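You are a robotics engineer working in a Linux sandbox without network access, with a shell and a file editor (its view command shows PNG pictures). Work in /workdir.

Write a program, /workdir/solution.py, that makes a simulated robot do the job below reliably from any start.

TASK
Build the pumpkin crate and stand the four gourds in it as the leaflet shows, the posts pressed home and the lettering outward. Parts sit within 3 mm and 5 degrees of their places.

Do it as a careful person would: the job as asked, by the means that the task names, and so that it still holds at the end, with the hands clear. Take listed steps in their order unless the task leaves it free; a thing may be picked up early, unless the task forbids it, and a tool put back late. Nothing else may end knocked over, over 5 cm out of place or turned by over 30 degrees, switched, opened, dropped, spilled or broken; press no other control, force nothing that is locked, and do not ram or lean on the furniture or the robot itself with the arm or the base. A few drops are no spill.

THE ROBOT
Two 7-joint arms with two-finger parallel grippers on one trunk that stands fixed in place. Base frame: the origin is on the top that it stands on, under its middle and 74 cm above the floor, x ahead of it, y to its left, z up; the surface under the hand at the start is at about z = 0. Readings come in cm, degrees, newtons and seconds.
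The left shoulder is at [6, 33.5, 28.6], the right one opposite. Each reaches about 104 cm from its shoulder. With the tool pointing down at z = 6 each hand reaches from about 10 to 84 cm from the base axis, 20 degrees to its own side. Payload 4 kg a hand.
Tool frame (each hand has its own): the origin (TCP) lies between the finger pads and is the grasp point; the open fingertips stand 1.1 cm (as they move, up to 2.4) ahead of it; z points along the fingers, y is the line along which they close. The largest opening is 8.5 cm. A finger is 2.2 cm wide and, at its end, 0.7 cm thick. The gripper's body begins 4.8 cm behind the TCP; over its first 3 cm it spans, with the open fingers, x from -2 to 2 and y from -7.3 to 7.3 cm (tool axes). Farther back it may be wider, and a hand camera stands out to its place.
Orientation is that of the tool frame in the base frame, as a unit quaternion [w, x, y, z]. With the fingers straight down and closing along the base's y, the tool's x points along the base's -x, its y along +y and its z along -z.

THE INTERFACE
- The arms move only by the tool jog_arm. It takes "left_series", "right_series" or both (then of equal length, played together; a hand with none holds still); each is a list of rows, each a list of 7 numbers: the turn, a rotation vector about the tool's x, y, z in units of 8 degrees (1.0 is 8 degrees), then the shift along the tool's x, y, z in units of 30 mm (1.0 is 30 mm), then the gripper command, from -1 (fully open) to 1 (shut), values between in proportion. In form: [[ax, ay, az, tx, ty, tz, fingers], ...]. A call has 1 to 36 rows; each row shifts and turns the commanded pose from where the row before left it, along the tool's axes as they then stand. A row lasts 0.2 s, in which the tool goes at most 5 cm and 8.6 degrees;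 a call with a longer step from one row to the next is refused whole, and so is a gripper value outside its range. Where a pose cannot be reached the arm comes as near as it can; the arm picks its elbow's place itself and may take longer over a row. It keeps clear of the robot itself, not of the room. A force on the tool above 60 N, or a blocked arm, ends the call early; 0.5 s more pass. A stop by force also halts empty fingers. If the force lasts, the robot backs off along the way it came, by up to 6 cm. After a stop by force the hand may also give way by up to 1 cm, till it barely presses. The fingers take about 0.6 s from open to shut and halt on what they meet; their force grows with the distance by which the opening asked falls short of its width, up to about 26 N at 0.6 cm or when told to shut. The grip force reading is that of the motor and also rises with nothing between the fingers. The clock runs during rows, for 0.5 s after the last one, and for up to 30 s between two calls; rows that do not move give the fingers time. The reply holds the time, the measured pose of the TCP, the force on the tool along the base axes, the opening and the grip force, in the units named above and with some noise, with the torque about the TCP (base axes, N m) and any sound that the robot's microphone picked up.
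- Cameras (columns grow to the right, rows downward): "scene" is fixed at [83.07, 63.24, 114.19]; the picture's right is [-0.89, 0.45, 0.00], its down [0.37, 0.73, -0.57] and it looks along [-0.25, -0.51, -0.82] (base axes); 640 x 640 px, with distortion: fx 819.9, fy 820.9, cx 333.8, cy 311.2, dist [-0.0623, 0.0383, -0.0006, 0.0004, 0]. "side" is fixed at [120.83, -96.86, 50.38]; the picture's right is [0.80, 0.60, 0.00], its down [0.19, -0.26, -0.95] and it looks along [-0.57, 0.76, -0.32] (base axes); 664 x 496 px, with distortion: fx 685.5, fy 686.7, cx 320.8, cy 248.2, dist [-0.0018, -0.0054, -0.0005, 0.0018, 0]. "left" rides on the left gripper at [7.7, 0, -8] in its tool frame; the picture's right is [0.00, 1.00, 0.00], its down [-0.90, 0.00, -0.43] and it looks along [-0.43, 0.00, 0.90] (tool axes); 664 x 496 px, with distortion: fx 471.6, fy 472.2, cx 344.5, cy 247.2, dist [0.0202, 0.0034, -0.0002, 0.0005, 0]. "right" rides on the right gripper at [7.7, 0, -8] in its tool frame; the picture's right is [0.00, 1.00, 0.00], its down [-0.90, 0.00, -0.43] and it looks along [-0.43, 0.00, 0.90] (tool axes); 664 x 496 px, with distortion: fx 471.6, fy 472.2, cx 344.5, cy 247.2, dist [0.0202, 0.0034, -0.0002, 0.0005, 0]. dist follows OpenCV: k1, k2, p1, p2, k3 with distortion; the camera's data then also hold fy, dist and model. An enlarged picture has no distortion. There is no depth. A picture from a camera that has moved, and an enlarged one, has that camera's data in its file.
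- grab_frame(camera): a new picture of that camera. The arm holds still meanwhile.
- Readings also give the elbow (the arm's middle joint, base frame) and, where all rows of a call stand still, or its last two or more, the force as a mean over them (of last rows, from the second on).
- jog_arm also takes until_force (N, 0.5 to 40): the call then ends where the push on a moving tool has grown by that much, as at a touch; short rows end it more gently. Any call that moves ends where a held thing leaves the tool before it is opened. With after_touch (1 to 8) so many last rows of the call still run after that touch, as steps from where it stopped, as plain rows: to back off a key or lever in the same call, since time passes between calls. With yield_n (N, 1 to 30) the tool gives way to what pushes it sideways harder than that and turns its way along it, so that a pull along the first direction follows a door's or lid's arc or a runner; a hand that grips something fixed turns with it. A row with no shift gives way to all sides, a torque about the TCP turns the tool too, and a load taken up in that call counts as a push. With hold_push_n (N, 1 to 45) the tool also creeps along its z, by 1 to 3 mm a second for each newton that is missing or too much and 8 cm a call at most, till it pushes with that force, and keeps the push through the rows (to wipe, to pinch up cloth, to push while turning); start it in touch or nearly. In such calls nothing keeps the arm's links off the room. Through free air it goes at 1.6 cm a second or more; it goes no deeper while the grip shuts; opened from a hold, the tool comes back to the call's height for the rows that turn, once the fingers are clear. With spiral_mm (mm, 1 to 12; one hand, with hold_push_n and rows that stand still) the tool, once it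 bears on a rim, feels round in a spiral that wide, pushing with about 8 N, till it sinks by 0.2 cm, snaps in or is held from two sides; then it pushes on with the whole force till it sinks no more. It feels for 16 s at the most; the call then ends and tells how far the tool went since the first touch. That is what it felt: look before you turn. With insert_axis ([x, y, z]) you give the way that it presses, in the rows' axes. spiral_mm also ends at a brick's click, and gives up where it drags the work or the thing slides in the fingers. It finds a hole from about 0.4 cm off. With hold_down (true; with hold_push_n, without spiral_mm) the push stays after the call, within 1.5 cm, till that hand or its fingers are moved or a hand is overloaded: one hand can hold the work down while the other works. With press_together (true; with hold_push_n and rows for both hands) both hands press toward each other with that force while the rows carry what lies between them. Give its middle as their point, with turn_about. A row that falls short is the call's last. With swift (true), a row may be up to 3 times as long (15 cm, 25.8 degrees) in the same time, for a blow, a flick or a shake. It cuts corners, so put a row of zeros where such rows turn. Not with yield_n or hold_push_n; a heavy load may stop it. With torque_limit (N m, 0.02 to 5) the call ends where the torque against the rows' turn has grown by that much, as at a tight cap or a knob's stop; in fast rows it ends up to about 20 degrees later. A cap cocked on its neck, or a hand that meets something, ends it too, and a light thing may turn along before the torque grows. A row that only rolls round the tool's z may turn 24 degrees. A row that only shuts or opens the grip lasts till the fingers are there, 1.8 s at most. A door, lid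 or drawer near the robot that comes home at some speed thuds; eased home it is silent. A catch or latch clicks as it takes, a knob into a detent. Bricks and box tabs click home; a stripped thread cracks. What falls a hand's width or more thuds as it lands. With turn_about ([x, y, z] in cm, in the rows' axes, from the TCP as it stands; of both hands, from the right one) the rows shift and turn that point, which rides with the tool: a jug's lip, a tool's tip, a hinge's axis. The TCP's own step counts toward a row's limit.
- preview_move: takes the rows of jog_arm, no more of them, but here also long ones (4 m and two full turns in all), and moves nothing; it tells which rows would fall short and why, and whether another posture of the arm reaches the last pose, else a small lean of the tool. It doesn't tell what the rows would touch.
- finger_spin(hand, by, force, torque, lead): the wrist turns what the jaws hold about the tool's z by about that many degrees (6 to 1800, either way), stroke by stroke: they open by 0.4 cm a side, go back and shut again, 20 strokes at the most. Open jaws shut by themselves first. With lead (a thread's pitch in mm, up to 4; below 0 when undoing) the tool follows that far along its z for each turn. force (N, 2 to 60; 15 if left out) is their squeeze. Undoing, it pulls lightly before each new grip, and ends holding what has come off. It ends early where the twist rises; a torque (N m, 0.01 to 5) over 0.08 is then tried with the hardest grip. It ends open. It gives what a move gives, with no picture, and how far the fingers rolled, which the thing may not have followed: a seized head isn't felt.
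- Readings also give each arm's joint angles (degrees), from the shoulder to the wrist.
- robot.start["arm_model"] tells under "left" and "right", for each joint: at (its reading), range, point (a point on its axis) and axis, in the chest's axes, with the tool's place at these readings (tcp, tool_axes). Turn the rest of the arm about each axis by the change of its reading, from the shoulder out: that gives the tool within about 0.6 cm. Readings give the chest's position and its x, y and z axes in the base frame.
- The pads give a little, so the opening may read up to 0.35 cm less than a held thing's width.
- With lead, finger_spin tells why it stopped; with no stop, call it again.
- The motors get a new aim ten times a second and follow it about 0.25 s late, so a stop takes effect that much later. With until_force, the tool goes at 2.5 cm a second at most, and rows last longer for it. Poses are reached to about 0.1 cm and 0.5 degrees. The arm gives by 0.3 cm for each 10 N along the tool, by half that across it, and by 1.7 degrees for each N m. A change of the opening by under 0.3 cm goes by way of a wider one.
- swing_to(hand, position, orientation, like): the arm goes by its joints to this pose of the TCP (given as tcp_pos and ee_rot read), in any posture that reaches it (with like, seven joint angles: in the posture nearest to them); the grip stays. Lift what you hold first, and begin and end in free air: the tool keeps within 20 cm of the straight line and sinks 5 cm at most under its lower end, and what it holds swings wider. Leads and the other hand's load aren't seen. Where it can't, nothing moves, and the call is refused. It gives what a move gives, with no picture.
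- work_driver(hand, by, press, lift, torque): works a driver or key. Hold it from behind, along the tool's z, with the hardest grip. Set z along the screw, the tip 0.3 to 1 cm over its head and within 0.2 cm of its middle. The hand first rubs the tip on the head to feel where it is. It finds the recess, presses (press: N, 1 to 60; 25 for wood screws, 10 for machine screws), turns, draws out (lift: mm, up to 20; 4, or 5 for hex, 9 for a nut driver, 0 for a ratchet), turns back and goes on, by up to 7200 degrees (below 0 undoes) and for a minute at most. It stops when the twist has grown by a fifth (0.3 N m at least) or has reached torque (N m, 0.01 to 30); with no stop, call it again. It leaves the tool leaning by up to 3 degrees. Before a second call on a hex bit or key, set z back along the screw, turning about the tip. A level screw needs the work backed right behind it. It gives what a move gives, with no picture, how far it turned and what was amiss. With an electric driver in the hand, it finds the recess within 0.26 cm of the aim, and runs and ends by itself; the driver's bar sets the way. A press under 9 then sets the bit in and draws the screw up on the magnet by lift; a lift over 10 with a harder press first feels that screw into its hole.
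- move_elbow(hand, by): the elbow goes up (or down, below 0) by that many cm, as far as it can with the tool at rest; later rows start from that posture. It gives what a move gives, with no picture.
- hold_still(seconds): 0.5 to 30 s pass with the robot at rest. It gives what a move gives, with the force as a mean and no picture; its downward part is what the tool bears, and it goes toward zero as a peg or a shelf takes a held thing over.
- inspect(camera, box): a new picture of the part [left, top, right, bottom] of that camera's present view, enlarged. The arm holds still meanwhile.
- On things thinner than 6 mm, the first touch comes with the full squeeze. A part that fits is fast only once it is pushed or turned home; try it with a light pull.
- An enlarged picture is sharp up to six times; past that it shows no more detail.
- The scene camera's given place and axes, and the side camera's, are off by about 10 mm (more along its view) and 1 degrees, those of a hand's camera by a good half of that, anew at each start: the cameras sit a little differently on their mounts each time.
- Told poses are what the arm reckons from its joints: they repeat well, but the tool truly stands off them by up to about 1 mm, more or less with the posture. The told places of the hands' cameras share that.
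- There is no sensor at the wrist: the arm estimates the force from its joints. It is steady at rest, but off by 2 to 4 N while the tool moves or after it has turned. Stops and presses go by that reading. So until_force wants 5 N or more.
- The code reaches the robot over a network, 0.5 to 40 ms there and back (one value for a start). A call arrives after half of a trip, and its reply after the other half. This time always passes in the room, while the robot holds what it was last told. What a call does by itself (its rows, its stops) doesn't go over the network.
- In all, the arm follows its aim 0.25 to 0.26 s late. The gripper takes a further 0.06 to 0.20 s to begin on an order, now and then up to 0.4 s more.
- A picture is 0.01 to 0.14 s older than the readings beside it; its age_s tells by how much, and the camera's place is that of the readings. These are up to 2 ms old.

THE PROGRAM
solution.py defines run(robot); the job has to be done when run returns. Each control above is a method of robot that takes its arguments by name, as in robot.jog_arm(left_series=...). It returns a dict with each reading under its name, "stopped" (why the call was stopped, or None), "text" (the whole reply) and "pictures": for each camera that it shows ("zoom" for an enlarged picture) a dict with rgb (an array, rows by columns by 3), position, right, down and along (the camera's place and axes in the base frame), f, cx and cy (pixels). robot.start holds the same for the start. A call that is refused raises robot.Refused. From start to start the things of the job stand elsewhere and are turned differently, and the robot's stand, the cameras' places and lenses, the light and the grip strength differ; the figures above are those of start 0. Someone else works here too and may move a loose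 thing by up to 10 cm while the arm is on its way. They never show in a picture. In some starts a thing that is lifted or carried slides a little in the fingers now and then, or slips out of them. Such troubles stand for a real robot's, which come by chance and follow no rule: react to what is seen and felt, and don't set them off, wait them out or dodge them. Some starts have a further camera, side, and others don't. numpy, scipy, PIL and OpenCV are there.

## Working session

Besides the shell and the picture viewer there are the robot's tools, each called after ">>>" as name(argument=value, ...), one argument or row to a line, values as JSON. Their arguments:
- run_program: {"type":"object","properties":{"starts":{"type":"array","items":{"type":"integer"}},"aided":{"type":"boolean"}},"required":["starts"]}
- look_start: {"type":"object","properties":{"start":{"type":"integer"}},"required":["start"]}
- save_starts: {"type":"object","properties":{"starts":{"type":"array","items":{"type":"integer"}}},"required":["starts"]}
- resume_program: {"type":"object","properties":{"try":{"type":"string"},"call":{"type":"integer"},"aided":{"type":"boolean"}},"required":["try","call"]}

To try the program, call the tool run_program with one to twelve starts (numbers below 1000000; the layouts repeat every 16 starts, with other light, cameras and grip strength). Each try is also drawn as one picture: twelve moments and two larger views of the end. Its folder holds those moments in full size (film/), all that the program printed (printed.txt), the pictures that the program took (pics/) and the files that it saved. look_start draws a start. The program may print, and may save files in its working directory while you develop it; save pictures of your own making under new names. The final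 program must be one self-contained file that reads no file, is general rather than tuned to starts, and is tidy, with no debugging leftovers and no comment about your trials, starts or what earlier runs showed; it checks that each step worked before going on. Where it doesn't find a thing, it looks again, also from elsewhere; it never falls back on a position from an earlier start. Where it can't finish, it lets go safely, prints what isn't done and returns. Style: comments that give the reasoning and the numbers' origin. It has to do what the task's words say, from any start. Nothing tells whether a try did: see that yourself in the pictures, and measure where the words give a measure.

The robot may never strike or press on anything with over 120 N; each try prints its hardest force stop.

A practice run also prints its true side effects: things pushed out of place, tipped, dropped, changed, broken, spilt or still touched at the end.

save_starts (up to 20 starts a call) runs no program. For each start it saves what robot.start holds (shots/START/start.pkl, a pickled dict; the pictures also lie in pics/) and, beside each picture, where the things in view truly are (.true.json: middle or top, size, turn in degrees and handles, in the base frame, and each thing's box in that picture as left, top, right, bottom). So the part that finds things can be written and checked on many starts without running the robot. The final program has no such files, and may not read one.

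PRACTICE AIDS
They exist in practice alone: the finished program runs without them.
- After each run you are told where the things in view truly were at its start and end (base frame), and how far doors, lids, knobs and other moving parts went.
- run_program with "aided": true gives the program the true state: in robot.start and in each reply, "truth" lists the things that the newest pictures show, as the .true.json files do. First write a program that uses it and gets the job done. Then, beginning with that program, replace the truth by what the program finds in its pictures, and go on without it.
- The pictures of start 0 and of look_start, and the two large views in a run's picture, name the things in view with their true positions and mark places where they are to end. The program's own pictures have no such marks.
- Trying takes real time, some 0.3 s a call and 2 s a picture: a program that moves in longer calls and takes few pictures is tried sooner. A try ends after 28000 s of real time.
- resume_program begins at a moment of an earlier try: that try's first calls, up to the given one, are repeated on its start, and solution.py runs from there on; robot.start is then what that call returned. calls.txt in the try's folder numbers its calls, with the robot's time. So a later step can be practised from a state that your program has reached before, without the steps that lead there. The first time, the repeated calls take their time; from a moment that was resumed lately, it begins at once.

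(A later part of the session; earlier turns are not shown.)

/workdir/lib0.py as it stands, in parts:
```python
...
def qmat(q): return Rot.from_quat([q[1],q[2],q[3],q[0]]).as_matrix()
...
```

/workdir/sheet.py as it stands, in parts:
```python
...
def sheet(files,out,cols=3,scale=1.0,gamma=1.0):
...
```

View /workdir/v/t.png

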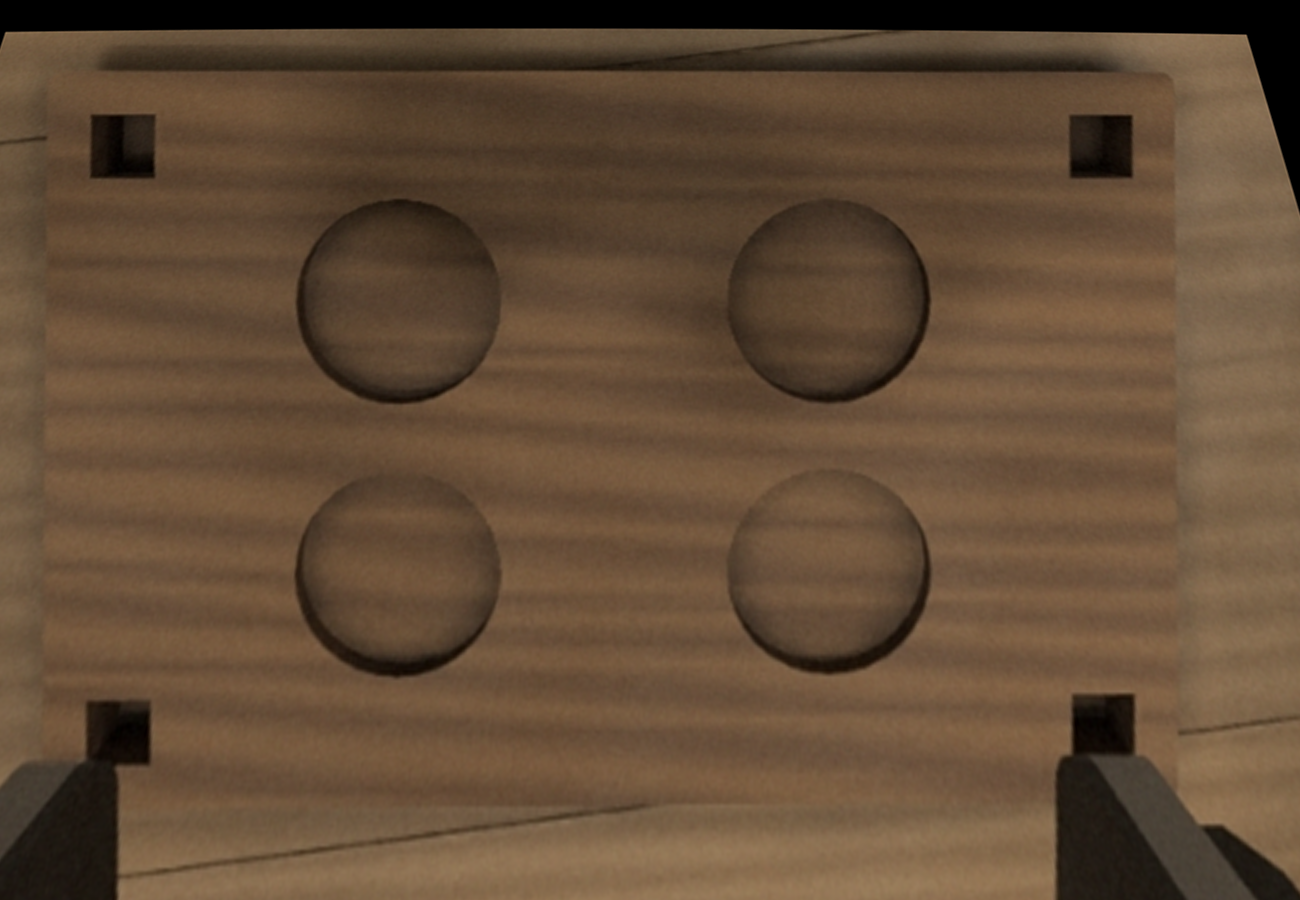

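View /workdir/v/t2.png

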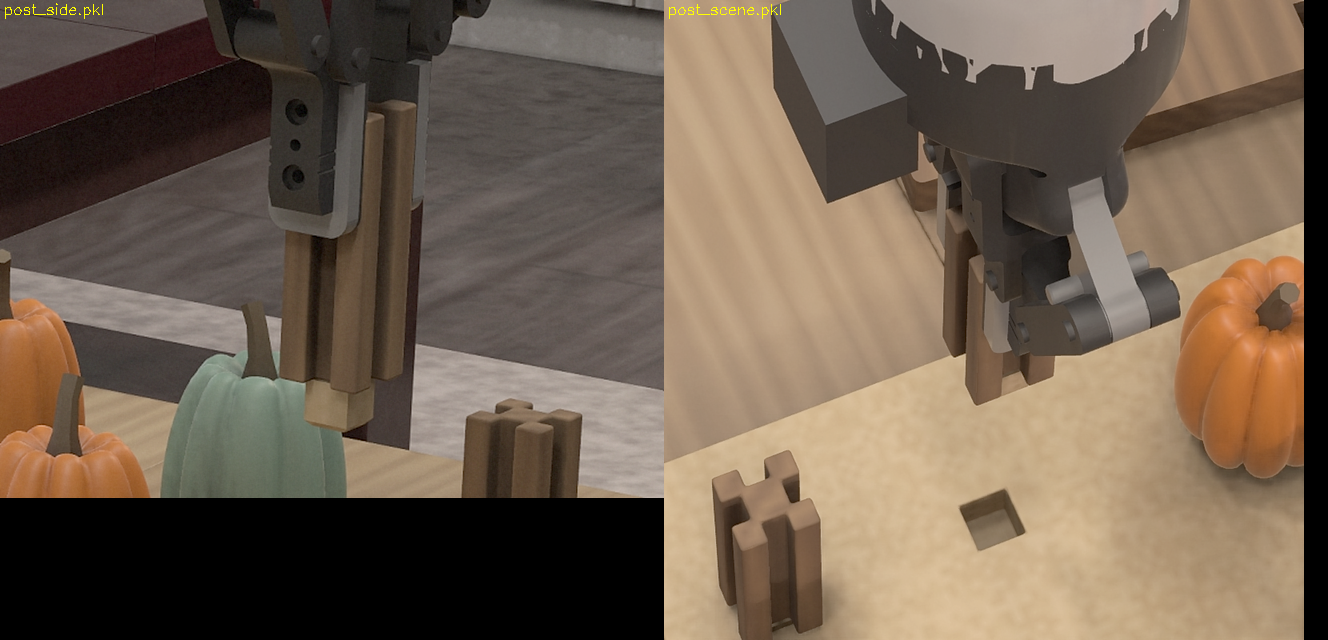

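```bash
cd /workdir
python3 - <<'EOF'
import pickle, numpy as np, glob
from lib0 import *
def mount(p,d,h):
    R=qmat(d[h+'_ee_rot']); t=np.array(d[h+'_tcp_pos'])
    Rc=np.array([p['right'],p['down'],p['along']]).T
    return np.r_[R.T@(p['position']-t), np.degrees(Rot.from_matrix((R.T@Rc)@np.array([[0,1,0],[-.902,0,-.4317],[-.4317,0,.902]])).as_rotvec())]
for h in ['left','right']:
    M=np.array([mount(pickle.load(open(f'shots/{s}/start.pkl','rb'))['pictures'][h],pickle.load(open(f'shots/{s}/start.pkl','rb')),h) for s in range(16)])
    print(h,M.mean(0).round(3),M.std(0).round(3))
M=[]
for f in glob.glob('runs/00[34]*/*.pkl'):
    n,cam,p,d,_=pickle.load(open(f,'rb'))
    if cam=='left': M.append(mount(p,d,cam))
M=np.array(M);print(M.mean(0).round(3),M.std(0).round(3))
EOF
mkdir -p src; cat > src/1_vision.py <<'EOF'
import numpy as np
import cv2
from scipy.optimize import least_squares
from scipy.spatial.transform import Rotation

# ---------------------------------------------------------------- frames
# A pose is a 4 x 4 matrix; lengths are in cm and angles in degrees.


def pose(at=(0, 0, 0), yaw=0.0, pitch=0.0, roll=0.0):
    T = np.eye(4)
    T[:3, :3] = Rotation.from_euler("ZYX", [yaw, pitch, roll], degrees=True).as_matrix()
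    T[:3, 3] = at
    return T


def twist(d):
    """The pose of a shift d[:3] and a rotation vector d[3:]."""
    T = np.eye(4)
    T[:3, :3] = Rotation.from_rotvec(d[3:], degrees=True).as_matrix()
    T[:3, 3] = d[:3]
    return T


def untwist(T):
    return np.r_[T[:3, 3], Rotation.from_matrix(T[:3, :3]).as_rotvec(degrees=True)]


def inv(T):
    return np.linalg.inv(T)


def apply(T, points):
    return np.asarray(points, float) @ T[:3, :3].T + T[:3, 3]


def shifted(T, by):
    """T moved along the base's axes."""
    return pose(by) @ T


def heading(T):
    return np.degrees(np.arctan2(T[1, 0], T[0, 0]))


def wrap(angle, period=360.0):
    return (angle + period / 2) % period - period / 2


def unit(v):
    return v / np.maximum(np.linalg.norm(v, axis=-1, keepdims=True), 1e-9)


def gap(A, B):
    """Distance and angle between two poses."""
    d = untwist(inv(A) @ B)
    return np.linalg.norm(d[:3]), np.linalg.norm(d[3:])


# ---------------------------------------------------------------- models


class Shape:
    """Points along a thing's edges, to be matched with edges in a picture, and
    boxes that stand for its bulk, to tell what it hides."""

    def __init__(self, bevel=0.0):
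        self.bevel = bevel
        self.boxes = []
        self.edges = np.zeros((0, 13))  # point, tangent, two face normals, kind

    def line(self, a, b, face1, face2, kind=0, step=0.3):
        """Kind 0 is a solid's edge. Kind 1 is a rim on a face (face1 is that
        face) whose side toward face2 is the darker one."""
        a, b = np.array(a, float), np.array(b, float)
        length = np.linalg.norm(b - a)
        margin = min(0.12 / length, 0.3)  # corners are blurred and rounded
        count = max(2, round(length / step))
        rows = [np.r_[a + t * (b - a), (b - a) / length, face1, face2, kind]
                for t in np.linspace(margin, 1 - margin, count)]
        self.edges = np.vstack([self.edges, rows])

    def prism(self, outline, low, high, step=0.3):
        """An upright solid; its outline runs anticlockwise."""
        corners = np.c_[np.array(outline, float), np.zeros(len(outline))]
        along = unit(np.roll(corners, -1, 0) - corners)
        out = np.cross(along, UP)
        for i, (a, b) in enumerate(zip(corners, np.roll(corners, -1, 0))):
            self.line(a + high * UP, b + high * UP, UP, out[i], step=step)
            self.line(a + low * UP, b + low * UP, -UP, out[i], step=step)
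            if np.cross(along[i - 1], along[i])[2] > 0:
                self.line(a + low * UP, a + high * UP, out[i - 1], out[i], step=step)

    def rim(self, outline, step=0.3, dark_inside=True):
        corners = np.c_[np.array(outline, float), np.zeros(len(outline))]
        for a, b in zip(corners, np.roll(corners, -1, 0)):
            inward = np.cross(UP, unit(b - a))
            self.line(a, b, UP, inward if dark_inside else -inward, 1, step)

    def ring(self, middle, radius, count=36):
        angles = np.linspace(0, 2 * np.pi, count, endpoint=False)
        out = np.c_[np.cos(angles), np.sin(angles), 0 * angles]
        rows = np.c_[np.r_[middle, 0] + radius * out, np.cross(UP, out),
                     np.tile(UP, (count, 1)), -out, np.ones(count)]
        self.edges = np.vstack([self.edges, rows])

    def box(self, low, high):
        self.boxes.append((np.array(low, float), np.array(high, float)))
        return self

    def add(self, other, T):
        """Take in another shape that stands square to this one."""
        e = other.edges.copy()
        if other.bevel != self.bevel:
            self.bevel = other.bevel
        e[:, :3] = apply(T, e[:, :3])
        for k in (3, 6, 9):
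            e[:, k:k + 3] = e[:, k:k + 3] @ T[:3, :3].T
        self.edges = np.vstack([self.edges, e])
        for box in other.boxes:
            corners = apply(T, box)
            self.box(corners.min(0), corners.max(0))
        return self

    def hides(self, T, eye, points):
        """Which points lie behind this shape, standing at T, as seen from eye."""
        back = inv(T)
        start = apply(back, eye)
        ray = apply(back, points) - start
        ray[np.abs(ray) < 1e-9] = 1e-9
        hidden = np.zeros(len(points), bool)
        for low, high in self.boxes:
            a, b = (low - start) / ray, (high - start) / ray
            enter, leave = np.minimum(a, b).max(1), np.maximum(a, b).min(1)
            hidden |= (enter < leave) & (enter < 1) & (leave > 0)
        return hidden


UP = np.array([0.0, 0.0, 1.0])
QUARTERS = [(1, 1), (-1, 1), (-1, -1), (1, -1)]


def rectangle(length, width, middle=(0, 0)):
    return [(middle[0] + a * length / 2, middle[1] + b * width / 2) for a, b in QUARTERS]


# The kit's measures, read off enlarged pictures of its parts.
FLOOR_TOP = 1.8
SOCKETS = [(9.8 * a, 5.8 * b) for a, b in QUARTERS]
SOCKET_WIDTH = 1.26
SEATS = [(4.3 * a, 2.7 * b) for a, b in QUARTERS]
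SEAT_RADIUS = 2.03
POST_WIDTH, POST_HEIGHT, TENON_LENGTH = 2.2, 6.8, 1.2
GROOVE_WIDTH, CORE_WIDTH = 0.7, 1.1
THICKNESS = 0.6


def floor_shape(open_sockets):
    """Origin in the middle of the top face, x along the length."""
    shape = Shape()
    for middle in open_sockets:
        shape.rim(rectangle(SOCKET_WIDTH, SOCKET_WIDTH, middle), step=0.15)
    for middle in SEATS:
        shape.ring(middle, SEAT_RADIUS)
    return shape.box((-11.3, -7.3, -FLOOR_TOP), (11.3, 7.3, -0.1))


def post_shape():
    """Origin in the middle of the shoulder that comes to rest on the floor."""
    h, g, c = POST_WIDTH / 2, GROOVE_WIDTH / 2, CORE_WIDTH / 2
    side = [(h, -h), (h, -g), (c, -g), (c, g), (h, g)]
    outline = [apply(pose(yaw=90 * k), (x, y, 0))[:2] for k in range(4) for x, y in side]
    shape = Shape(bevel=0.07)
    shape.prism(outline, 0, POST_HEIGHT, step=0.22)
    shape.box((-c, -c, 0), (c, c, POST_HEIGHT))
    for a, b in QUARTERS:
        legs = np.array([(a * g, b * g, 0), (a * h, b * h, POST_HEIGHT)])
        shape.box(legs.min(0), legs.max(0))
    return shape


def plate_shape(length, height):
    """A slat or end panel: origin in the middle of the lower edge, x along it."""
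    shape = Shape(bevel=0.07)
    shape.prism(rectangle(length, THICKNESS), 0, height, step=0.25)
    return shape.box((-length / 2, -THICKNESS / 2, 0), (length / 2, THICKNESS / 2, height))


def board_shape(width, thickness):
    """A kit board, 30 cm along x and paler than the table; origin on its top."""
    shape = Shape()
    shape.rim(rectangle(30, width), step=0.6, dark_inside=False)
    return shape.box((-15, -width / 2, -thickness), (15, width / 2, -0.1))


def finger_reach(opening):
    """How far the fingertips stand ahead of the TCP: 2.4 shut, 1.1 wide open."""
    return 2.4 - 1.3 * (opening / 8.5) ** 2.5


def finger_shape(opening):
    """The pads and, roughly, the links behind them, in the tool's frame."""
    tip, y = finger_reach(opening), opening / 2
    shape = Shape()
    for s in (1, -1):
        for (x, near, far, back, front) in ((1.15, 0.0, 0.8, 4.0, 0.05), (1.0, 0.0, 1.7, 4.0, -0.5),
                                            (1.6, 0.0, 6.0, 7.0, -3.0)):
            ys = sorted((s * (y + near), s * (y + far)))
            shape.box((-x, ys[0], tip - back), (x, ys[1], tip + front))
    return shape


# ---------------------------------------------------------------- pictures


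class View:
    """A picture with its camera. `fix` takes the camera's told pose to its true one."""

    def __init__(self, picture, fix=np.eye(4)):
        self.rgb = picture["rgb"].astype(np.float32)
        self.told = np.eye(4)
        axes = np.column_stack([picture[k] for k in ("right", "down", "along")])
        self.told[:3, :3] = Rotation.from_matrix(axes).as_matrix()
        self.told[:3, 3] = picture["position"]
        self.focal = np.array([picture["f"], picture.get("fy", picture["f"])])
        self.centre = np.array([picture["cx"], picture["cy"]])
        self.dist = np.array(picture.get("dist", np.zeros(5)), float)
        self.size = np.array(self.rgb.shape[1::-1])
        self.camera = self.told @ fix
        self.tool = None      # the tool's pose, for a hand's camera
        self.in_front = []    # (shape, pose) of what hides the scene: the fingers

    @property
    def eye(self):
        return self.camera[:3, 3]

    def pixels(self, local):
        """Pixels of points given in the camera's frame."""
        xy = np.clip(local[..., :2] / np.maximum(local[..., 2:], 0.1), -3, 3)
        x, y = xy[..., 0], xy[..., 1]
        k1, k2, p1, p2, k3 = self.dist
        r2 = x * x + y * y
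        radial = 1 + r2 * (k1 + r2 * (k2 + r2 * k3))
        bent = np.stack([x * radial + 2 * p1 * x * y + p2 * (r2 + 2 * x * x),
                         y * radial + p1 * (r2 + 2 * y * y) + 2 * p2 * x * y], -1)
        return bent * self.focal + self.centre

    def project(self, points):
        return self.pixels(apply(inv(self.camera), points))

    def rays(self, pixels):
        K = np.array([[self.focal[0], 0, self.centre[0]], [0, self.focal[1], self.centre[1]], [0, 0, 1]])
        xy = cv2.undistortPoints(np.array(pixels, float).reshape(-1, 1, 2), K, self.dist)[:, 0]
        return unit(np.c_[xy, np.ones(len(xy))]) @ self.camera[:3, :3].T

    def on_plane(self, pixels, height):
        rays = self.rays(pixels)
        return self.eye + rays * ((height - self.eye[2]) / rays[:, 2:])

    def inside(self, pixels, margin=3):
        return np.all((pixels >= margin) & (pixels <= self.size - 1 - margin), axis=-1)

    def sample(self, pixels, image=None):
        at = pixels.astype(np.float32).reshape(len(pixels), -1, 2)
        image = self.rgb if image is None else image
        got = cv2.remap(image, at, None, cv2.INTER_LINEAR, borderMode=cv2.BORDER_REPLICATE)
        return got.reshape(pixels.shape[:-1] + image.shape[2:])

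    def hidden(self, points, things):
        hidden = np.zeros(len(points), bool)
        for shape, T in list(things) + self.in_front:
            hidden |= shape.hides(T, self.eye, points)
        return hidden


class Outline:
    """The edge points of a shape that a view should show, and how strong an edge
    the picture has at each distance across them."""

    STEP = 0.5  # pixels between the readings across an edge

    def __init__(self, view, shape, T, others, reach):
        e = shape.edges
        point, tangent, face1, face2, rim = e[:, :3], e[:, 3:6], e[:, 6:9], e[:, 9:12], e[:, 12] > 0
        ray = unit(point - apply(inv(T), view.eye))
        facing1, facing2 = -(ray * face1).sum(1), -(ray * face2).sum(1)
        across = unit(np.cross(tangent, ray))
        across *= np.sign((across * np.where(rim[:, None], -face2, face1 + face2)).sum(1))[:, None]
        # Where a face is seen nearly edge on, its two edges merge; keep the outer one.
        crease = ~rim & (np.minimum(facing1, facing2) > 0)
        keep = np.where(rim, facing1, np.maximum(facing1, facing2)) > 0.02
        keep &= ~crease | (np.minimum(facing1, facing2) > 0.2)
        # A rounded edge shows its outline where the ray grazes the rounding.
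        bulge = np.where(crease[:, None], unit(face1 + face2), across)
        rounded = point + ~rim[:, None] * shape.bevel * (bulge - face1 - face2)
        clear = apply(T, point + 0.03 * np.where(rim[:, None], face1, face1 + face2))
        keep &= ~view.hidden(clear, [(shape, T)])
        depth = np.linalg.norm(clear - view.eye, axis=1, keepdims=True)
        aside = 2.5 * depth / view.focal[0] * (across @ T[:3, :3].T)
        for side in (1, -1):
            keep &= ~view.hidden(clear + side * aside, others)
        at = view.project(apply(T, rounded))
        along = view.project(apply(T, rounded + 0.1 * tangent)) - at
        # An edge that points at the camera has no length in the picture.
        keep &= view.inside(at) & (np.linalg.norm(along, axis=1) > 0.02 * view.focal[0] / depth[:, 0])
        self.view, self.count = view, int(keep.sum())
        self.points, self.at, self.crease = rounded[keep], at[keep], crease[keep]
        if not self.count:
            return
        along = unit(along[keep])
        self.normal = along[:, ::-1] * [1, -1]
        outward = view.project(apply(T, self.points + 0.05 * across[keep])) - self.at
        self.normal *= np.sign((self.normal * outward).sum(1))[:, None]
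        self.offsets = np.arange(-reach - 1, reach + 1.01, self.STEP)
        grid = (self.at[:, None, None] + self.offsets[:, None, None] * self.normal[:, None, None]
                + np.array([-1.2, 0, 1.2])[:, None] * along[:, None, None])
        profile = view.sample(grid).mean(2)
        change = profile[:, 4:] - profile[:, :-4]
        level = (profile[:, 4:] + profile[:, :-4]).mean(2) / 2 + 15
        self.offsets = self.offsets[2:-2]
        self.slope = np.where(rim[keep, None], np.maximum(change.mean(2), 0), np.sqrt((change ** 2).mean(2)))
        contrast = self.slope / level
        # Grain and noise change the brightness by up to about 5 % over 2 px.
        self.strength = contrast ** 2 / (contrast ** 2 + 0.1 ** 2)

    def misses(self, T, camera=None):
        """How far each point lies across its edge, in pixels, with the shape at T."""
        camera = self.view.camera if camera is None else camera
        return ((self.view.pixels(apply(inv(camera) @ T, self.points)) - self.at) * self.normal).sum(1)

    def peaks(self):
        """For each point the offset of the likeliest edge, and its weight."""
        s = self.slope
        top = np.zeros(s.shape, bool)
        top[:, 1:-1] = (s[:, 1:-1] >= s[:, :-2]) & (s[:, 1:-1] > s[:, 2:])
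        nearness = 1 / (1 + (self.offsets / self.offsets[-1]) ** 2)
        best = np.clip((top * s * nearness).argmax(1), 1, s.shape[1] - 2)
        rows = np.arange(self.count)
        a, b, c = s[rows, best - 1], s[rows, best], s[rows, best + 1]
        fraction = np.clip(0.5 * (a - c) / np.minimum(a - 2 * b + c, -1e-6), -1, 1)
        weight = top[rows, best] * self.strength[rows, best] * np.where(self.crease, 0.3, 1.0)
        return self.offsets[best] + self.STEP * fraction, weight


class Fit:
    """A pose found in pictures, the share of the expected edge points that were
    there, their number, and the pose's standard errors along its own axes."""

    def __init__(self, T, share=0.0, count=0, error=np.full(6, np.inf), outlines=()):
        self.T, self.share, self.count, self.error, self.outlines = T, share, count, error, outlines

    def good(self, share=0.5, count=30):
        return self.share >= share and self.count >= count


def slopes(outlines, T, free):
    """Pixels across each edge point for a unit step in each free direction."""
    steps = 0.01 * np.eye(6)[free]
    return np.column_stack([np.concatenate([o.misses(T @ twist(d)) - o.misses(T) for o in outlines])
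                            for d in steps]) / 0.01


def outlines_of(views, shape, T, others, reach):
    found = [Outline(view, shape, T, others, reach) for view in views]
    return [o for o in found if o.count]


def capture(views, shape, T, span, others=()):
    """The best of a grid of poses within +-span (at most three of the six
    directions) of T. Summing over all points first keeps grain, shadows and
    neighbouring edges from leading the fine fit astray."""
    span = np.array(span, float)
    free = np.flatnonzero(span)
    outlines = outlines_of(views, shape, T, others, 1)
    if not outlines:
        return T
    swing = np.abs(slopes(outlines, T, free)) * span[free]
    reach = int(np.clip(np.percentile(swing.sum(1), 95) + 2, 3, 60))
    outlines = outlines_of(views, shape, T, others, reach)
    rate = slopes(outlines, T, free).astype(np.float32)
    strength = np.vstack([o.strength * np.where(o.crease, 0.5, 1.0)[:, None] for o in outlines])
    axes = [np.linspace(-s, s, 2 * int(np.clip(px / 1.2, 2, 14)) + 1)
            for s, px in zip(span[free], np.percentile(swing, 90, axis=0))]
    grid = np.stack(np.meshgrid(*axes), -1).reshape(-1, len(free)).astype(np.float32)
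    column = np.rint((grid @ rate.T + reach) / Outline.STEP).astype(np.int32)
    score = strength[np.arange(len(rate)), np.clip(column, 0, strength.shape[1] - 1)].mean(1)
    step = np.zeros(6)
    step[free] = grid[np.argmax(score - 0.01 * ((grid / span[free]) ** 2).sum(1))]
    return T @ twist(step)


def refine(views, shape, T, sigma, others=(), prior=None):
    """Robust least squares on the edge points. sigma says how far the pose may
    stray from the prior in each of its six directions; 0 locks a direction."""
    sigma = np.array(sigma, float)
    free = np.flatnonzero(sigma)
    prior = T if prior is None else prior
    for reach, scale in ((4, 1.5), (3, 0.8), (2, 0.5), (2, 0.4)):
        outlines = outlines_of(views, shape, T, others, reach)
        if sum(o.count for o in outlines) < 8:
            return Fit(T)
        offset, weight = map(np.concatenate, zip(*[o.peaks() for o in outlines]))
        rate = slopes(outlines, T, free)
        strayed = untwist(inv(prior) @ T)[free]
        step = np.zeros(len(free))
        for _ in range(6):
            miss = offset - rate @ step
            # Neighbouring points err alike, so each counts as one of 1 px error.
            w = weight / (1 + (miss / scale) ** 2)
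            stiffness = rate.T @ (rate * w[:, None]) + np.diag(sigma[free] ** -2)
            step = np.linalg.solve(stiffness, rate.T @ (w * offset) - strayed / sigma[free] ** 2)
        full, error = np.zeros(6), np.zeros(6)
        full[free], error[free] = step, np.sqrt(np.diag(np.linalg.inv(stiffness)))
        T = T @ twist(full)
    sharp = ~np.concatenate([o.crease for o in outlines])
    there = (np.abs(miss) < 1.0) & (weight > 0.25) & sharp
    return Fit(T, there.sum() / max(sharp.sum(), 1), int(there.sum()), error, outlines)


def fit(views, shape, T, span, sigma, others=()):
    start = T
    for shrink in (1.0, 0.35):
        start = capture(views, shape, start, shrink * np.array(span), others)
    return refine(views, shape, start, sigma, others, prior=T)


def search_flat(view, shape, height, region, yaws):
    """Find a thing that lies flat by its rims alone, anywhere in region (x0, x1,
    y0, y1): lay the picture out as a map at the rims' height and correlate the
    brightness slopes with those expected. Returns the best pose."""
    cell = 0.15
    xs, ys = np.arange(region[0], region[1], cell), np.arange(region[2], region[3], cell)
    ground = np.stack([*np.meshgrid(xs, ys), np.full((len(ys), len(xs)), height)], -1)
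    at = view.project(ground)
    seen = view.inside(at) & ~view.hidden(ground.reshape(-1, 3), ()).reshape(at.shape[:2])
    grey = np.log(cv2.GaussianBlur(view.rgb.mean(2), (0, 0), 0.7) + 15)
    flat = cv2.GaussianBlur(view.sample(at, grey), (0, 0), 1.0)
    slope = np.dstack(np.gradient(flat)[::-1])
    slope *= (cv2.erode(seen.astype(np.uint8), np.ones((7, 7))) > 0)[..., None]
    slope = (slope / (np.linalg.norm(slope, axis=2, keepdims=True) + 0.03)).astype(np.float32)
    rims = shape.edges[shape.edges[:, 12] > 0]
    half = int(np.linalg.norm(rims[:, :2], axis=1).max() / cell) + 2
    slope = cv2.copyMakeBorder(slope, half, half, half, half, cv2.BORDER_CONSTANT)
    best = (-np.inf, None)
    for yaw in yaws:
        turn = pose(yaw=yaw)
        cells = np.rint(apply(turn, rims[:, :3])[:, :2] / cell).astype(int) + half
        pattern = np.zeros((2 * half + 1, 2 * half + 1, 2), np.float32)
        np.add.at(pattern, (cells[:, 1], cells[:, 0]), -apply(turn, rims[:, 9:12])[:, :2])
        _, score, _, (i, j) = cv2.minMaxLoc(cv2.matchTemplate(slope, pattern, cv2.TM_CCORR))
        if score > best[0]:
            best = (score, pose((xs[i], ys[j], height), yaw))
    return best[1]


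def calibrate(views, shape, poses):
    """The camera's true place on its mount, from views of one thing that lies
    flat and still; poses are its free fits in each view. Returns the fix, the
    thing's pose and the worst view's mean miss in pixels."""
    data = []
    for view, T in zip(views, poses):
        outline = Outline(view, shape, T, (), 2)
        data.append((outline, *outline.peaks()))
    first = pose((*poses[0][:2, 3], FLOOR_TOP), heading(poses[0]))

    def misses(x):
        T, fix = first @ pose((x[6], x[7], 0), x[8]), twist(x[:6])
        return [(o.misses(T, o.view.told @ fix) - offset) * np.sqrt(weight) for o, offset, weight in data]

    x = least_squares(lambda x: np.concatenate(misses(x)), np.zeros(9), loss="soft_l1").x
    x = least_squares(lambda x: np.concatenate(misses(x)), x, loss="cauchy", f_scale=0.4).x
    worst = max(np.abs(m).sum() / np.sqrt(d[2]).sum() for m, d in zip(misses(x), data))
    return twist(x[:6]), first @ pose((x[6], x[7], 0), x[8]), worst
EOF
cat > dbg.py <<'EOF'
import numpy as np, cv2
def overlay(view, outlines=(), scale=2, crop=None, gamma=0.75, things=(), ns=None):
    im=(255*(np.clip(view.rgb,0,255)[:,:,::-1]/255.)**gamma).astype(np.uint8)
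    pts=[]
    im=cv2.resize(im,None,fx=scale,fy=scale,interpolation=cv2.INTER_CUBIC)
    for o in outlines:
        if not o.count: continue
        off,w=o.peaks()
        for a,f,ww,c in zip(o.at,off,w,o.crease):
            col=(255,128,0) if c else ((0,255,0) if abs(f)<1 and ww>.25 else (0,0,255))
            q=(a+.5)*scale-.5
            cv2.circle(im,(int(q[0]*16),int(q[1]*16)),14,col,-1,cv2.LINE_AA,4)
            pts.append(q)
    if crop and pts:
        pts=np.array(pts);lo=np.maximum(pts.min(0)-crop,0).astype(int);hi=(pts.max(0)+crop).astype(int)
        im=im[lo[1]:hi[1],lo[0]:hi[0]]
    return im
EOF
cat > t1.py <<'EOF'
import pickle,time,sheet,dbg
exec(open('src/1_vision.py').read())
MOUNT=np.eye(4);MOUNT[:3,:3]=np.array([[0,1,0],[-.902,0,-.4317],[-.4317,0,.902]]).T;MOUNT[:3,3]=[7.66,-.05,-8]
def load(f,fix=np.eye(4)):
    n,cam,p,d,_=pickle.load(open(f,'rb'));v=View(p,fix);v.tool=v.told@inv(MOUNT);v.in_front=[(finger_shape(d[cam+'_grip_width']),v.tool)];return v
np.set_printoptions(precision=3,suppress=True,linewidth=150)
if __name__=='__main__':
    F=floor_shape(SOCKETS)
    vs=[load(f'runs/003_start0/floor{i}.pkl') for i in (0,1,2,3,7)]
    Ts=[];ims=[]
    for v in vs:
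        t=time.time()
        T=search_flat(v,F,1.8,(25,70,-25,25),np.arange(0,180,2)); t1=time.time()
        f=fit([v],F,T,[.3,.3,0,0,0,2],[1,1,1,1,1,3])
        f=refine([v],F,f.T,[1,1,1,1,1,3])
        print(untwist(T),untwist(f.T),f.share,f.count,f.error,t1-t,time.time()-t1);Ts.append(f.T);ims.append(dbg.overlay(v,f.outlines,1))
    fix,T,worst=calibrate(vs,F,Ts);print(untwist(fix),untwist(T),worst)
    pickle.dump(fix,open('v/fix0.pkl','wb'))
    for i in (0,1,2,3,7):
        v=load(f'runs/003_start0/floor{i}.pkl',fix);f=refine([v],F,T,[1,1,0,0,0,3]);print(untwist(f.T),f.share)
    sheet.sheet(ims,'v/t.png',3)
EOF
python3 t1.py
```

```text
left [ 7.684e+00 -2.000e-03 -8.057e+00 -2.300e-02  9.500e-02 -1.200e-02] [0.086 0.069 0.024 0.058 0.058 0.042]
right [ 7.695e+00  8.000e-03 -8.055e+00 -1.000e-03  8.800e-02 -1.000e-03] [0.041 0.03  0.017 0.066 0.06  0.057]
[ 7.639 -0.038 -8.056 -0.054  0.079  0.033] [0.034 0.045 0.016 0.022 0.054 0.02 ]
[47.2 -1.3  1.8  0.   0.  84. ] [47.111 -1.318  1.832 -1.055  0.097 82.913] 1.0 272 [0.008 0.007 0.018 0.174 0.156 0.044] 4.5274317264556885 0.06645750999450684
[47.05 -1.15  1.8   0.    0.   84.  ] [47.031 -1.182  1.828 -1.08   0.093 82.93 ] 0.9669117647058824 263 [0.007 0.005 0.01  0.097 0.093 0.032] 4.242122411727905 0.10386013984680176
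[46.75 -0.7   1.8   0.    0.   82.  ] [46.685 -0.684  1.813 -0.588  0.736 82.911] 1.0 240 [0.007 0.006 0.013 0.126 0.094 0.041] 4.3040666580200195 0.06506562232971191
[46.75 -0.25  1.8   0.    0.   84.  ] [46.763 -0.196  1.83   0.118  0.904 82.948] 1.0 211 [0.007 0.006 0.023 0.135 0.138 0.044] 4.263271331787109 0.06286239624023438
[48.1 -1.   1.8  0.   0.  84. ] [48.103 -1.04   1.853 -0.258 -1.073 82.941] 0.9903846153846154 206 [0.008 0.006 0.025 0.136 0.146 0.046] 4.165895700454712 0.060796499252319336
[ 1.23   0.682  0.242  0.632 -2.084  6.054] [47.483 -0.555  1.8    0.     0.    76.568] 0.3602780772558814
[47.492 -0.556  1.8    0.     0.    76.554] 1.0
[47.506 -0.563  1.8    0.     0.    76.575] 0.9833333333333333
[47.469 -0.553  1.8    0.     0.    76.529] 1.0
[47.486 -0.544  1.8    0.     0.    76.585] 1.0
[47.469 -0.563  1.8    0.     0.    76.595] 0.9903846153846154
```

View /workdir/v/t.png

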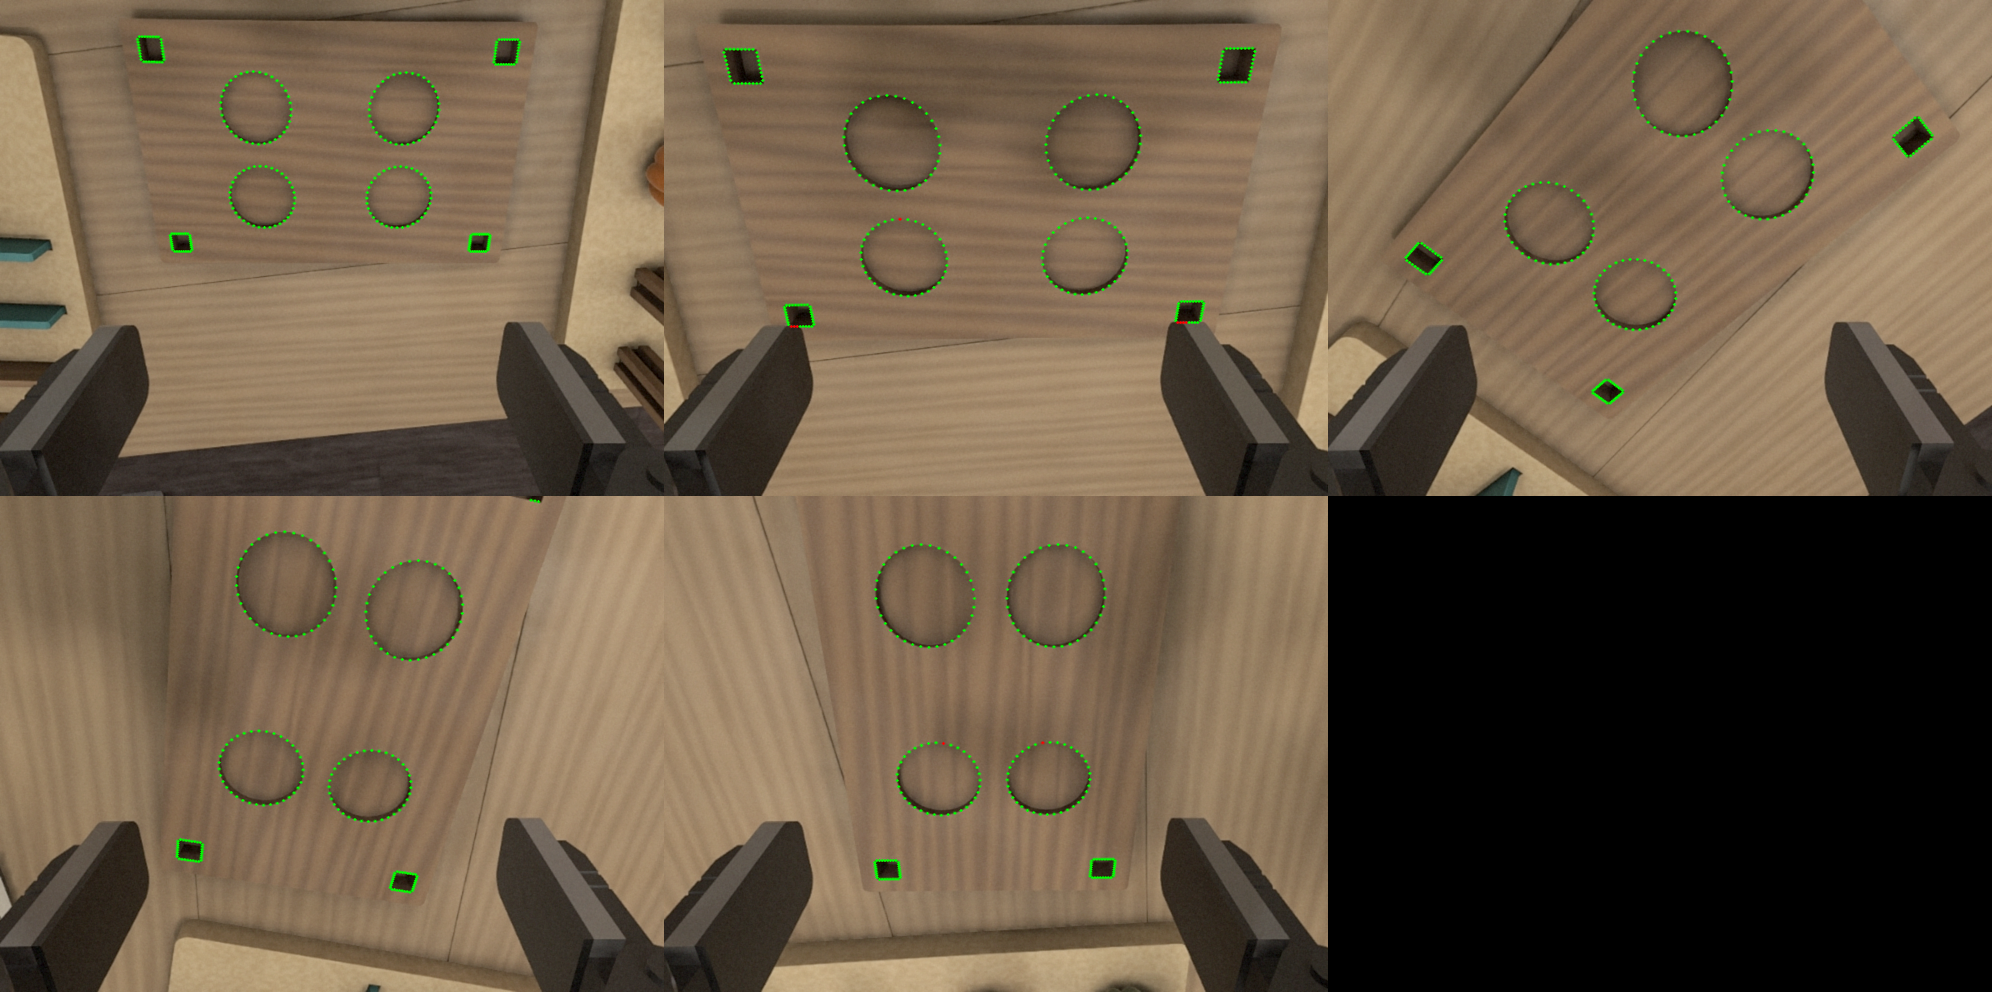

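```bash
cd /workdir; python3 - <<'EOF'
import re
s=open('src/1_vision.py').read()
a=s.index('def search_flat'); b=s.index('def calibrate')
s=s[:a]+'''def search_flat(view, shape, height, region, yaws):
    """Find a thing that lies flat by its rims alone, anywhere in region (x0, x1,
    y0, y1): lay the picture out as a map at the rims' height and correlate its
    brightness slopes with those expected. Returns the best pose."""
    cell = 0.2
    rims = shape.edges[shape.edges[:, 12] > 0]
    half = int(np.linalg.norm(rims[:, :2], axis=1).max() / cell) + 2
    xs, ys = (np.arange(low - half * cell, high + half * cell, cell) for low, high in (region[:2], region[2:]))
    ground = np.stack([*np.meshgrid(xs, ys), np.full((len(ys), len(xs)), height)], -1)
    at = view.project(ground)
    seen = view.inside(at) & ~view.hidden(ground.reshape(-1, 3), ()).reshape(at.shape[:2])
    grey = np.log(cv2.GaussianBlur(view.rgb.mean(2), (0, 0), 0.9) + 15)
    slope = np.array(np.gradient(cv2.GaussianBlur(view.sample(at, grey), (0, 0), 0.8))[::-1])
    slope *= cv2.erode(seen.astype(np.uint8), np.ones((5, 5)))
    # Strong edges count no more than clear ones: 3 % a cell is more than grain.
    slope /= np.linalg.norm(slope, axis=0) + 0.03
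    size = [fft.next_fast_len(n, True) for n in seen.shape]
    spectrum = fft.rfft2(slope.astype(np.float32), size)
    best = (-np.inf, None)
    for yaw in yaws:
        turn = pose(yaw=yaw)
        cells = np.rint(apply(turn, rims[:, :3])[:, :2] / cell).astype(int)
        pattern = np.zeros((*size, 2), np.float32)
        np.add.at(pattern, (-cells[:, 1], -cells[:, 0]), -apply(turn, rims[:, 9:12])[:, :2])
        score = fft.irfft2((spectrum * fft.rfft2(pattern.transpose(2, 0, 1))).sum(0), size)
        score = score[half:len(ys) - half, half:len(xs) - half]
        j, i = np.unravel_index(score.argmax(), score.shape)
        if score[j, i] > best[0]:
            best = (score[j, i], pose((xs[half + i], ys[half + j], height), yaw))
    return best[1]


'''+s[b:]
s=s.replace("from scipy.optimize","from scipy import fft\nfrom scipy.optimize")
s=s.replace('''    x = least_squares(lambda x: np.concatenate(misses(x)), np.zeros(9), loss="soft_l1").x
    x = least_squares(lambda x: np.concatenate(misses(x)), x, loss="cauchy", f_scale=0.4).x
''','''    def all_misses(x):
        return np.concatenate(misses(x) + [0.5 * x[:6]])  # the mount is within 1 cm and 1 degree or so

    x = least_squares(all_misses, np.zeros(9), loss="soft_l1").x
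    x = least_squares(all_misses, x, loss="cauchy", f_scale=0.5).x
''')
open('src/1_vision.py','w').write(s)
EOF
python3 t1.py; cat > t2.py <<'EOF'
from t1 import *
import glob
from lib0 import qmat
for f in sorted(glob.glob('runs/00[34]*/*.pkl')):
    n,cam,p,d,_=pickle.load(open(f,'rb'))
    if cam=='left': print(n,qmat(d['left_ee_rot']).T@(p['position']-d['left_tcp_pos']))
fix=pickle.load(open('v/fix0.pkl','rb'))
P=post_shape();ims=[]
for n in ['a','z','b','z2','c','d']:
    v=load(f'runs/004_start0/post_{n}.pkl',fix)
    T=pose((58.7,19.9,1.8),87)
    f=fit([v],P,T,[.4,.4,0,0,0,3],[.5,.5,0,0,0,3]); g=refine([v],P,f.T,[.5,.5,.5,2,2,3])
    print(n,untwist(f.T),f.share,f.count,untwist(inv(T)@g.T),g.share,g.error)
    ims.append(dbg.overlay(v,f.outlines,1 if 'z' in n else 3,crop=20))
sheet.sheet(ims,'v/t.png',6)
EOF
python3 t2.py
```

```text
[47.2 -1.4  1.8  0.   0.  84. ] [47.111 -1.318  1.832 -1.055  0.101 82.913] 1.0 272 [0.008 0.007 0.018 0.174 0.155 0.044] 0.5915310382843018 0.06692290306091309
[47.  -1.2  1.8  0.   0.  84. ] [47.031 -1.182  1.828 -1.08   0.093 82.931] 0.9669117647058824 263 [0.007 0.005 0.01  0.097 0.093 0.032] 0.5041277408599854 0.10246086120605469
[46.6 -0.8  1.8  0.   0.  84. ] [46.685 -0.684  1.813 -0.588  0.735 82.911] 1.0 240 [0.007 0.006 0.013 0.126 0.094 0.041] 0.4174513816833496 0.06505703926086426
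[46.8 -0.2  1.8  0.   0.  84. ] [46.764 -0.196  1.83   0.118  0.904 82.948] 1.0 211 [0.007 0.006 0.023 0.135 0.138 0.044] 0.39170169830322266 0.06055331230163574
[48.2 -1.   1.8  0.   0.  84. ] [48.103 -1.04   1.853 -0.258 -1.073 82.941] 0.9903846153846154 206 [0.008 0.006 0.025 0.136 0.146 0.046] 0.531141996383667 0.06238722801208496
[ 1.167  0.671  0.236  0.632 -1.866  5.608] [47.484 -0.555  1.8    0.     0.    77.064] 0.3522821436034754
[47.493 -0.556  1.8    0.     0.    77.048] 1.0
[47.505 -0.562  1.8    0.     0.    77.071] 0.9957805907172996
[47.469 -0.553  1.8    0.     0.    77.024] 1.0
[47.485 -0.542  1.8    0.     0.    77.081] 1.0
[47.469 -0.563  1.8    0.     0.    77.091] 0.9903846153846154
floor0 [ 7.637 -0.076 -8.035]
floor1 [ 7.634 -0.047 -8.049]
floor2 [ 7.584 -0.029 -8.044]
floor3 [ 7.628  0.03  -8.08 ]
floor4 [ 7.639  0.032 -8.07 ]
floor5 [ 7.629  0.031 -8.07 ]
floor6 [ 7.629  0.031 -8.07 ]
floor7 [ 7.75  -0.02  -8.064]
post_a [ 7.628 -0.077 -8.07 ]
post_b [ 7.644 -0.077 -8.035]
post_c [ 7.622 -0.073 -8.046]
post_d [ 7.658 -0.069 -8.05 ]
post_e [ 7.617 -0.077 -8.07 ]
post_z [ 7.628 -0.077 -8.07 ]
post_z2 [ 7.654 -0.068 -8.025]
a [58.785 20.047  1.8    0.     0.    88.987] 0.7 77 [ 0.132 -0.119 -0.289  1.081 -0.297  1.231] 0.7636363636363637 [0.023 0.038 0.09  0.365 0.171 0.803]
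z [58.846 19.916  1.8    0.     0.    82.657] 0.41935483870967744 26 [ 0.065 -0.184 -0.002 -0.456 -0.237 -5.983] 0.7213114754098361 [0.023 0.044 0.021 0.342 0.207 0.127]
b [58.444 20.088  1.8    0.     0.    86.544] 0.21428571428571427 6 [ 0.003  0.253 -0.264 -0.143  1.585 -1.063] 0.32 [0.055 0.039 0.292 0.42  0.445 1.637]
z2 [58.41  19.97   1.8    0.     0.    84.358] 0.17857142857142858 5 [ 0.067  0.261  0.187 -0.282  0.046 -3.434] 0.21428571428571427 [0.014 0.014 0.187 0.168 0.106 0.558]
c [58.823 20.039  1.8    0.     0.    88.922] 0.6981132075471698 74 [ 0.155 -0.085 -0.012  0.384 -0.099  2.144] 0.7075471698113207 [0.016 0.029 0.046 0.322 0.148 0.469]
d [58.764 19.939  1.8    0.     0.    87.168] 0.7075471698113207 75 [ 0.051 -0.069 -0.033  0.154 -0.407 -0.158] 0.7619047619047619 [0.022 0.035 0.064 0.355 0.17  0.734]
```

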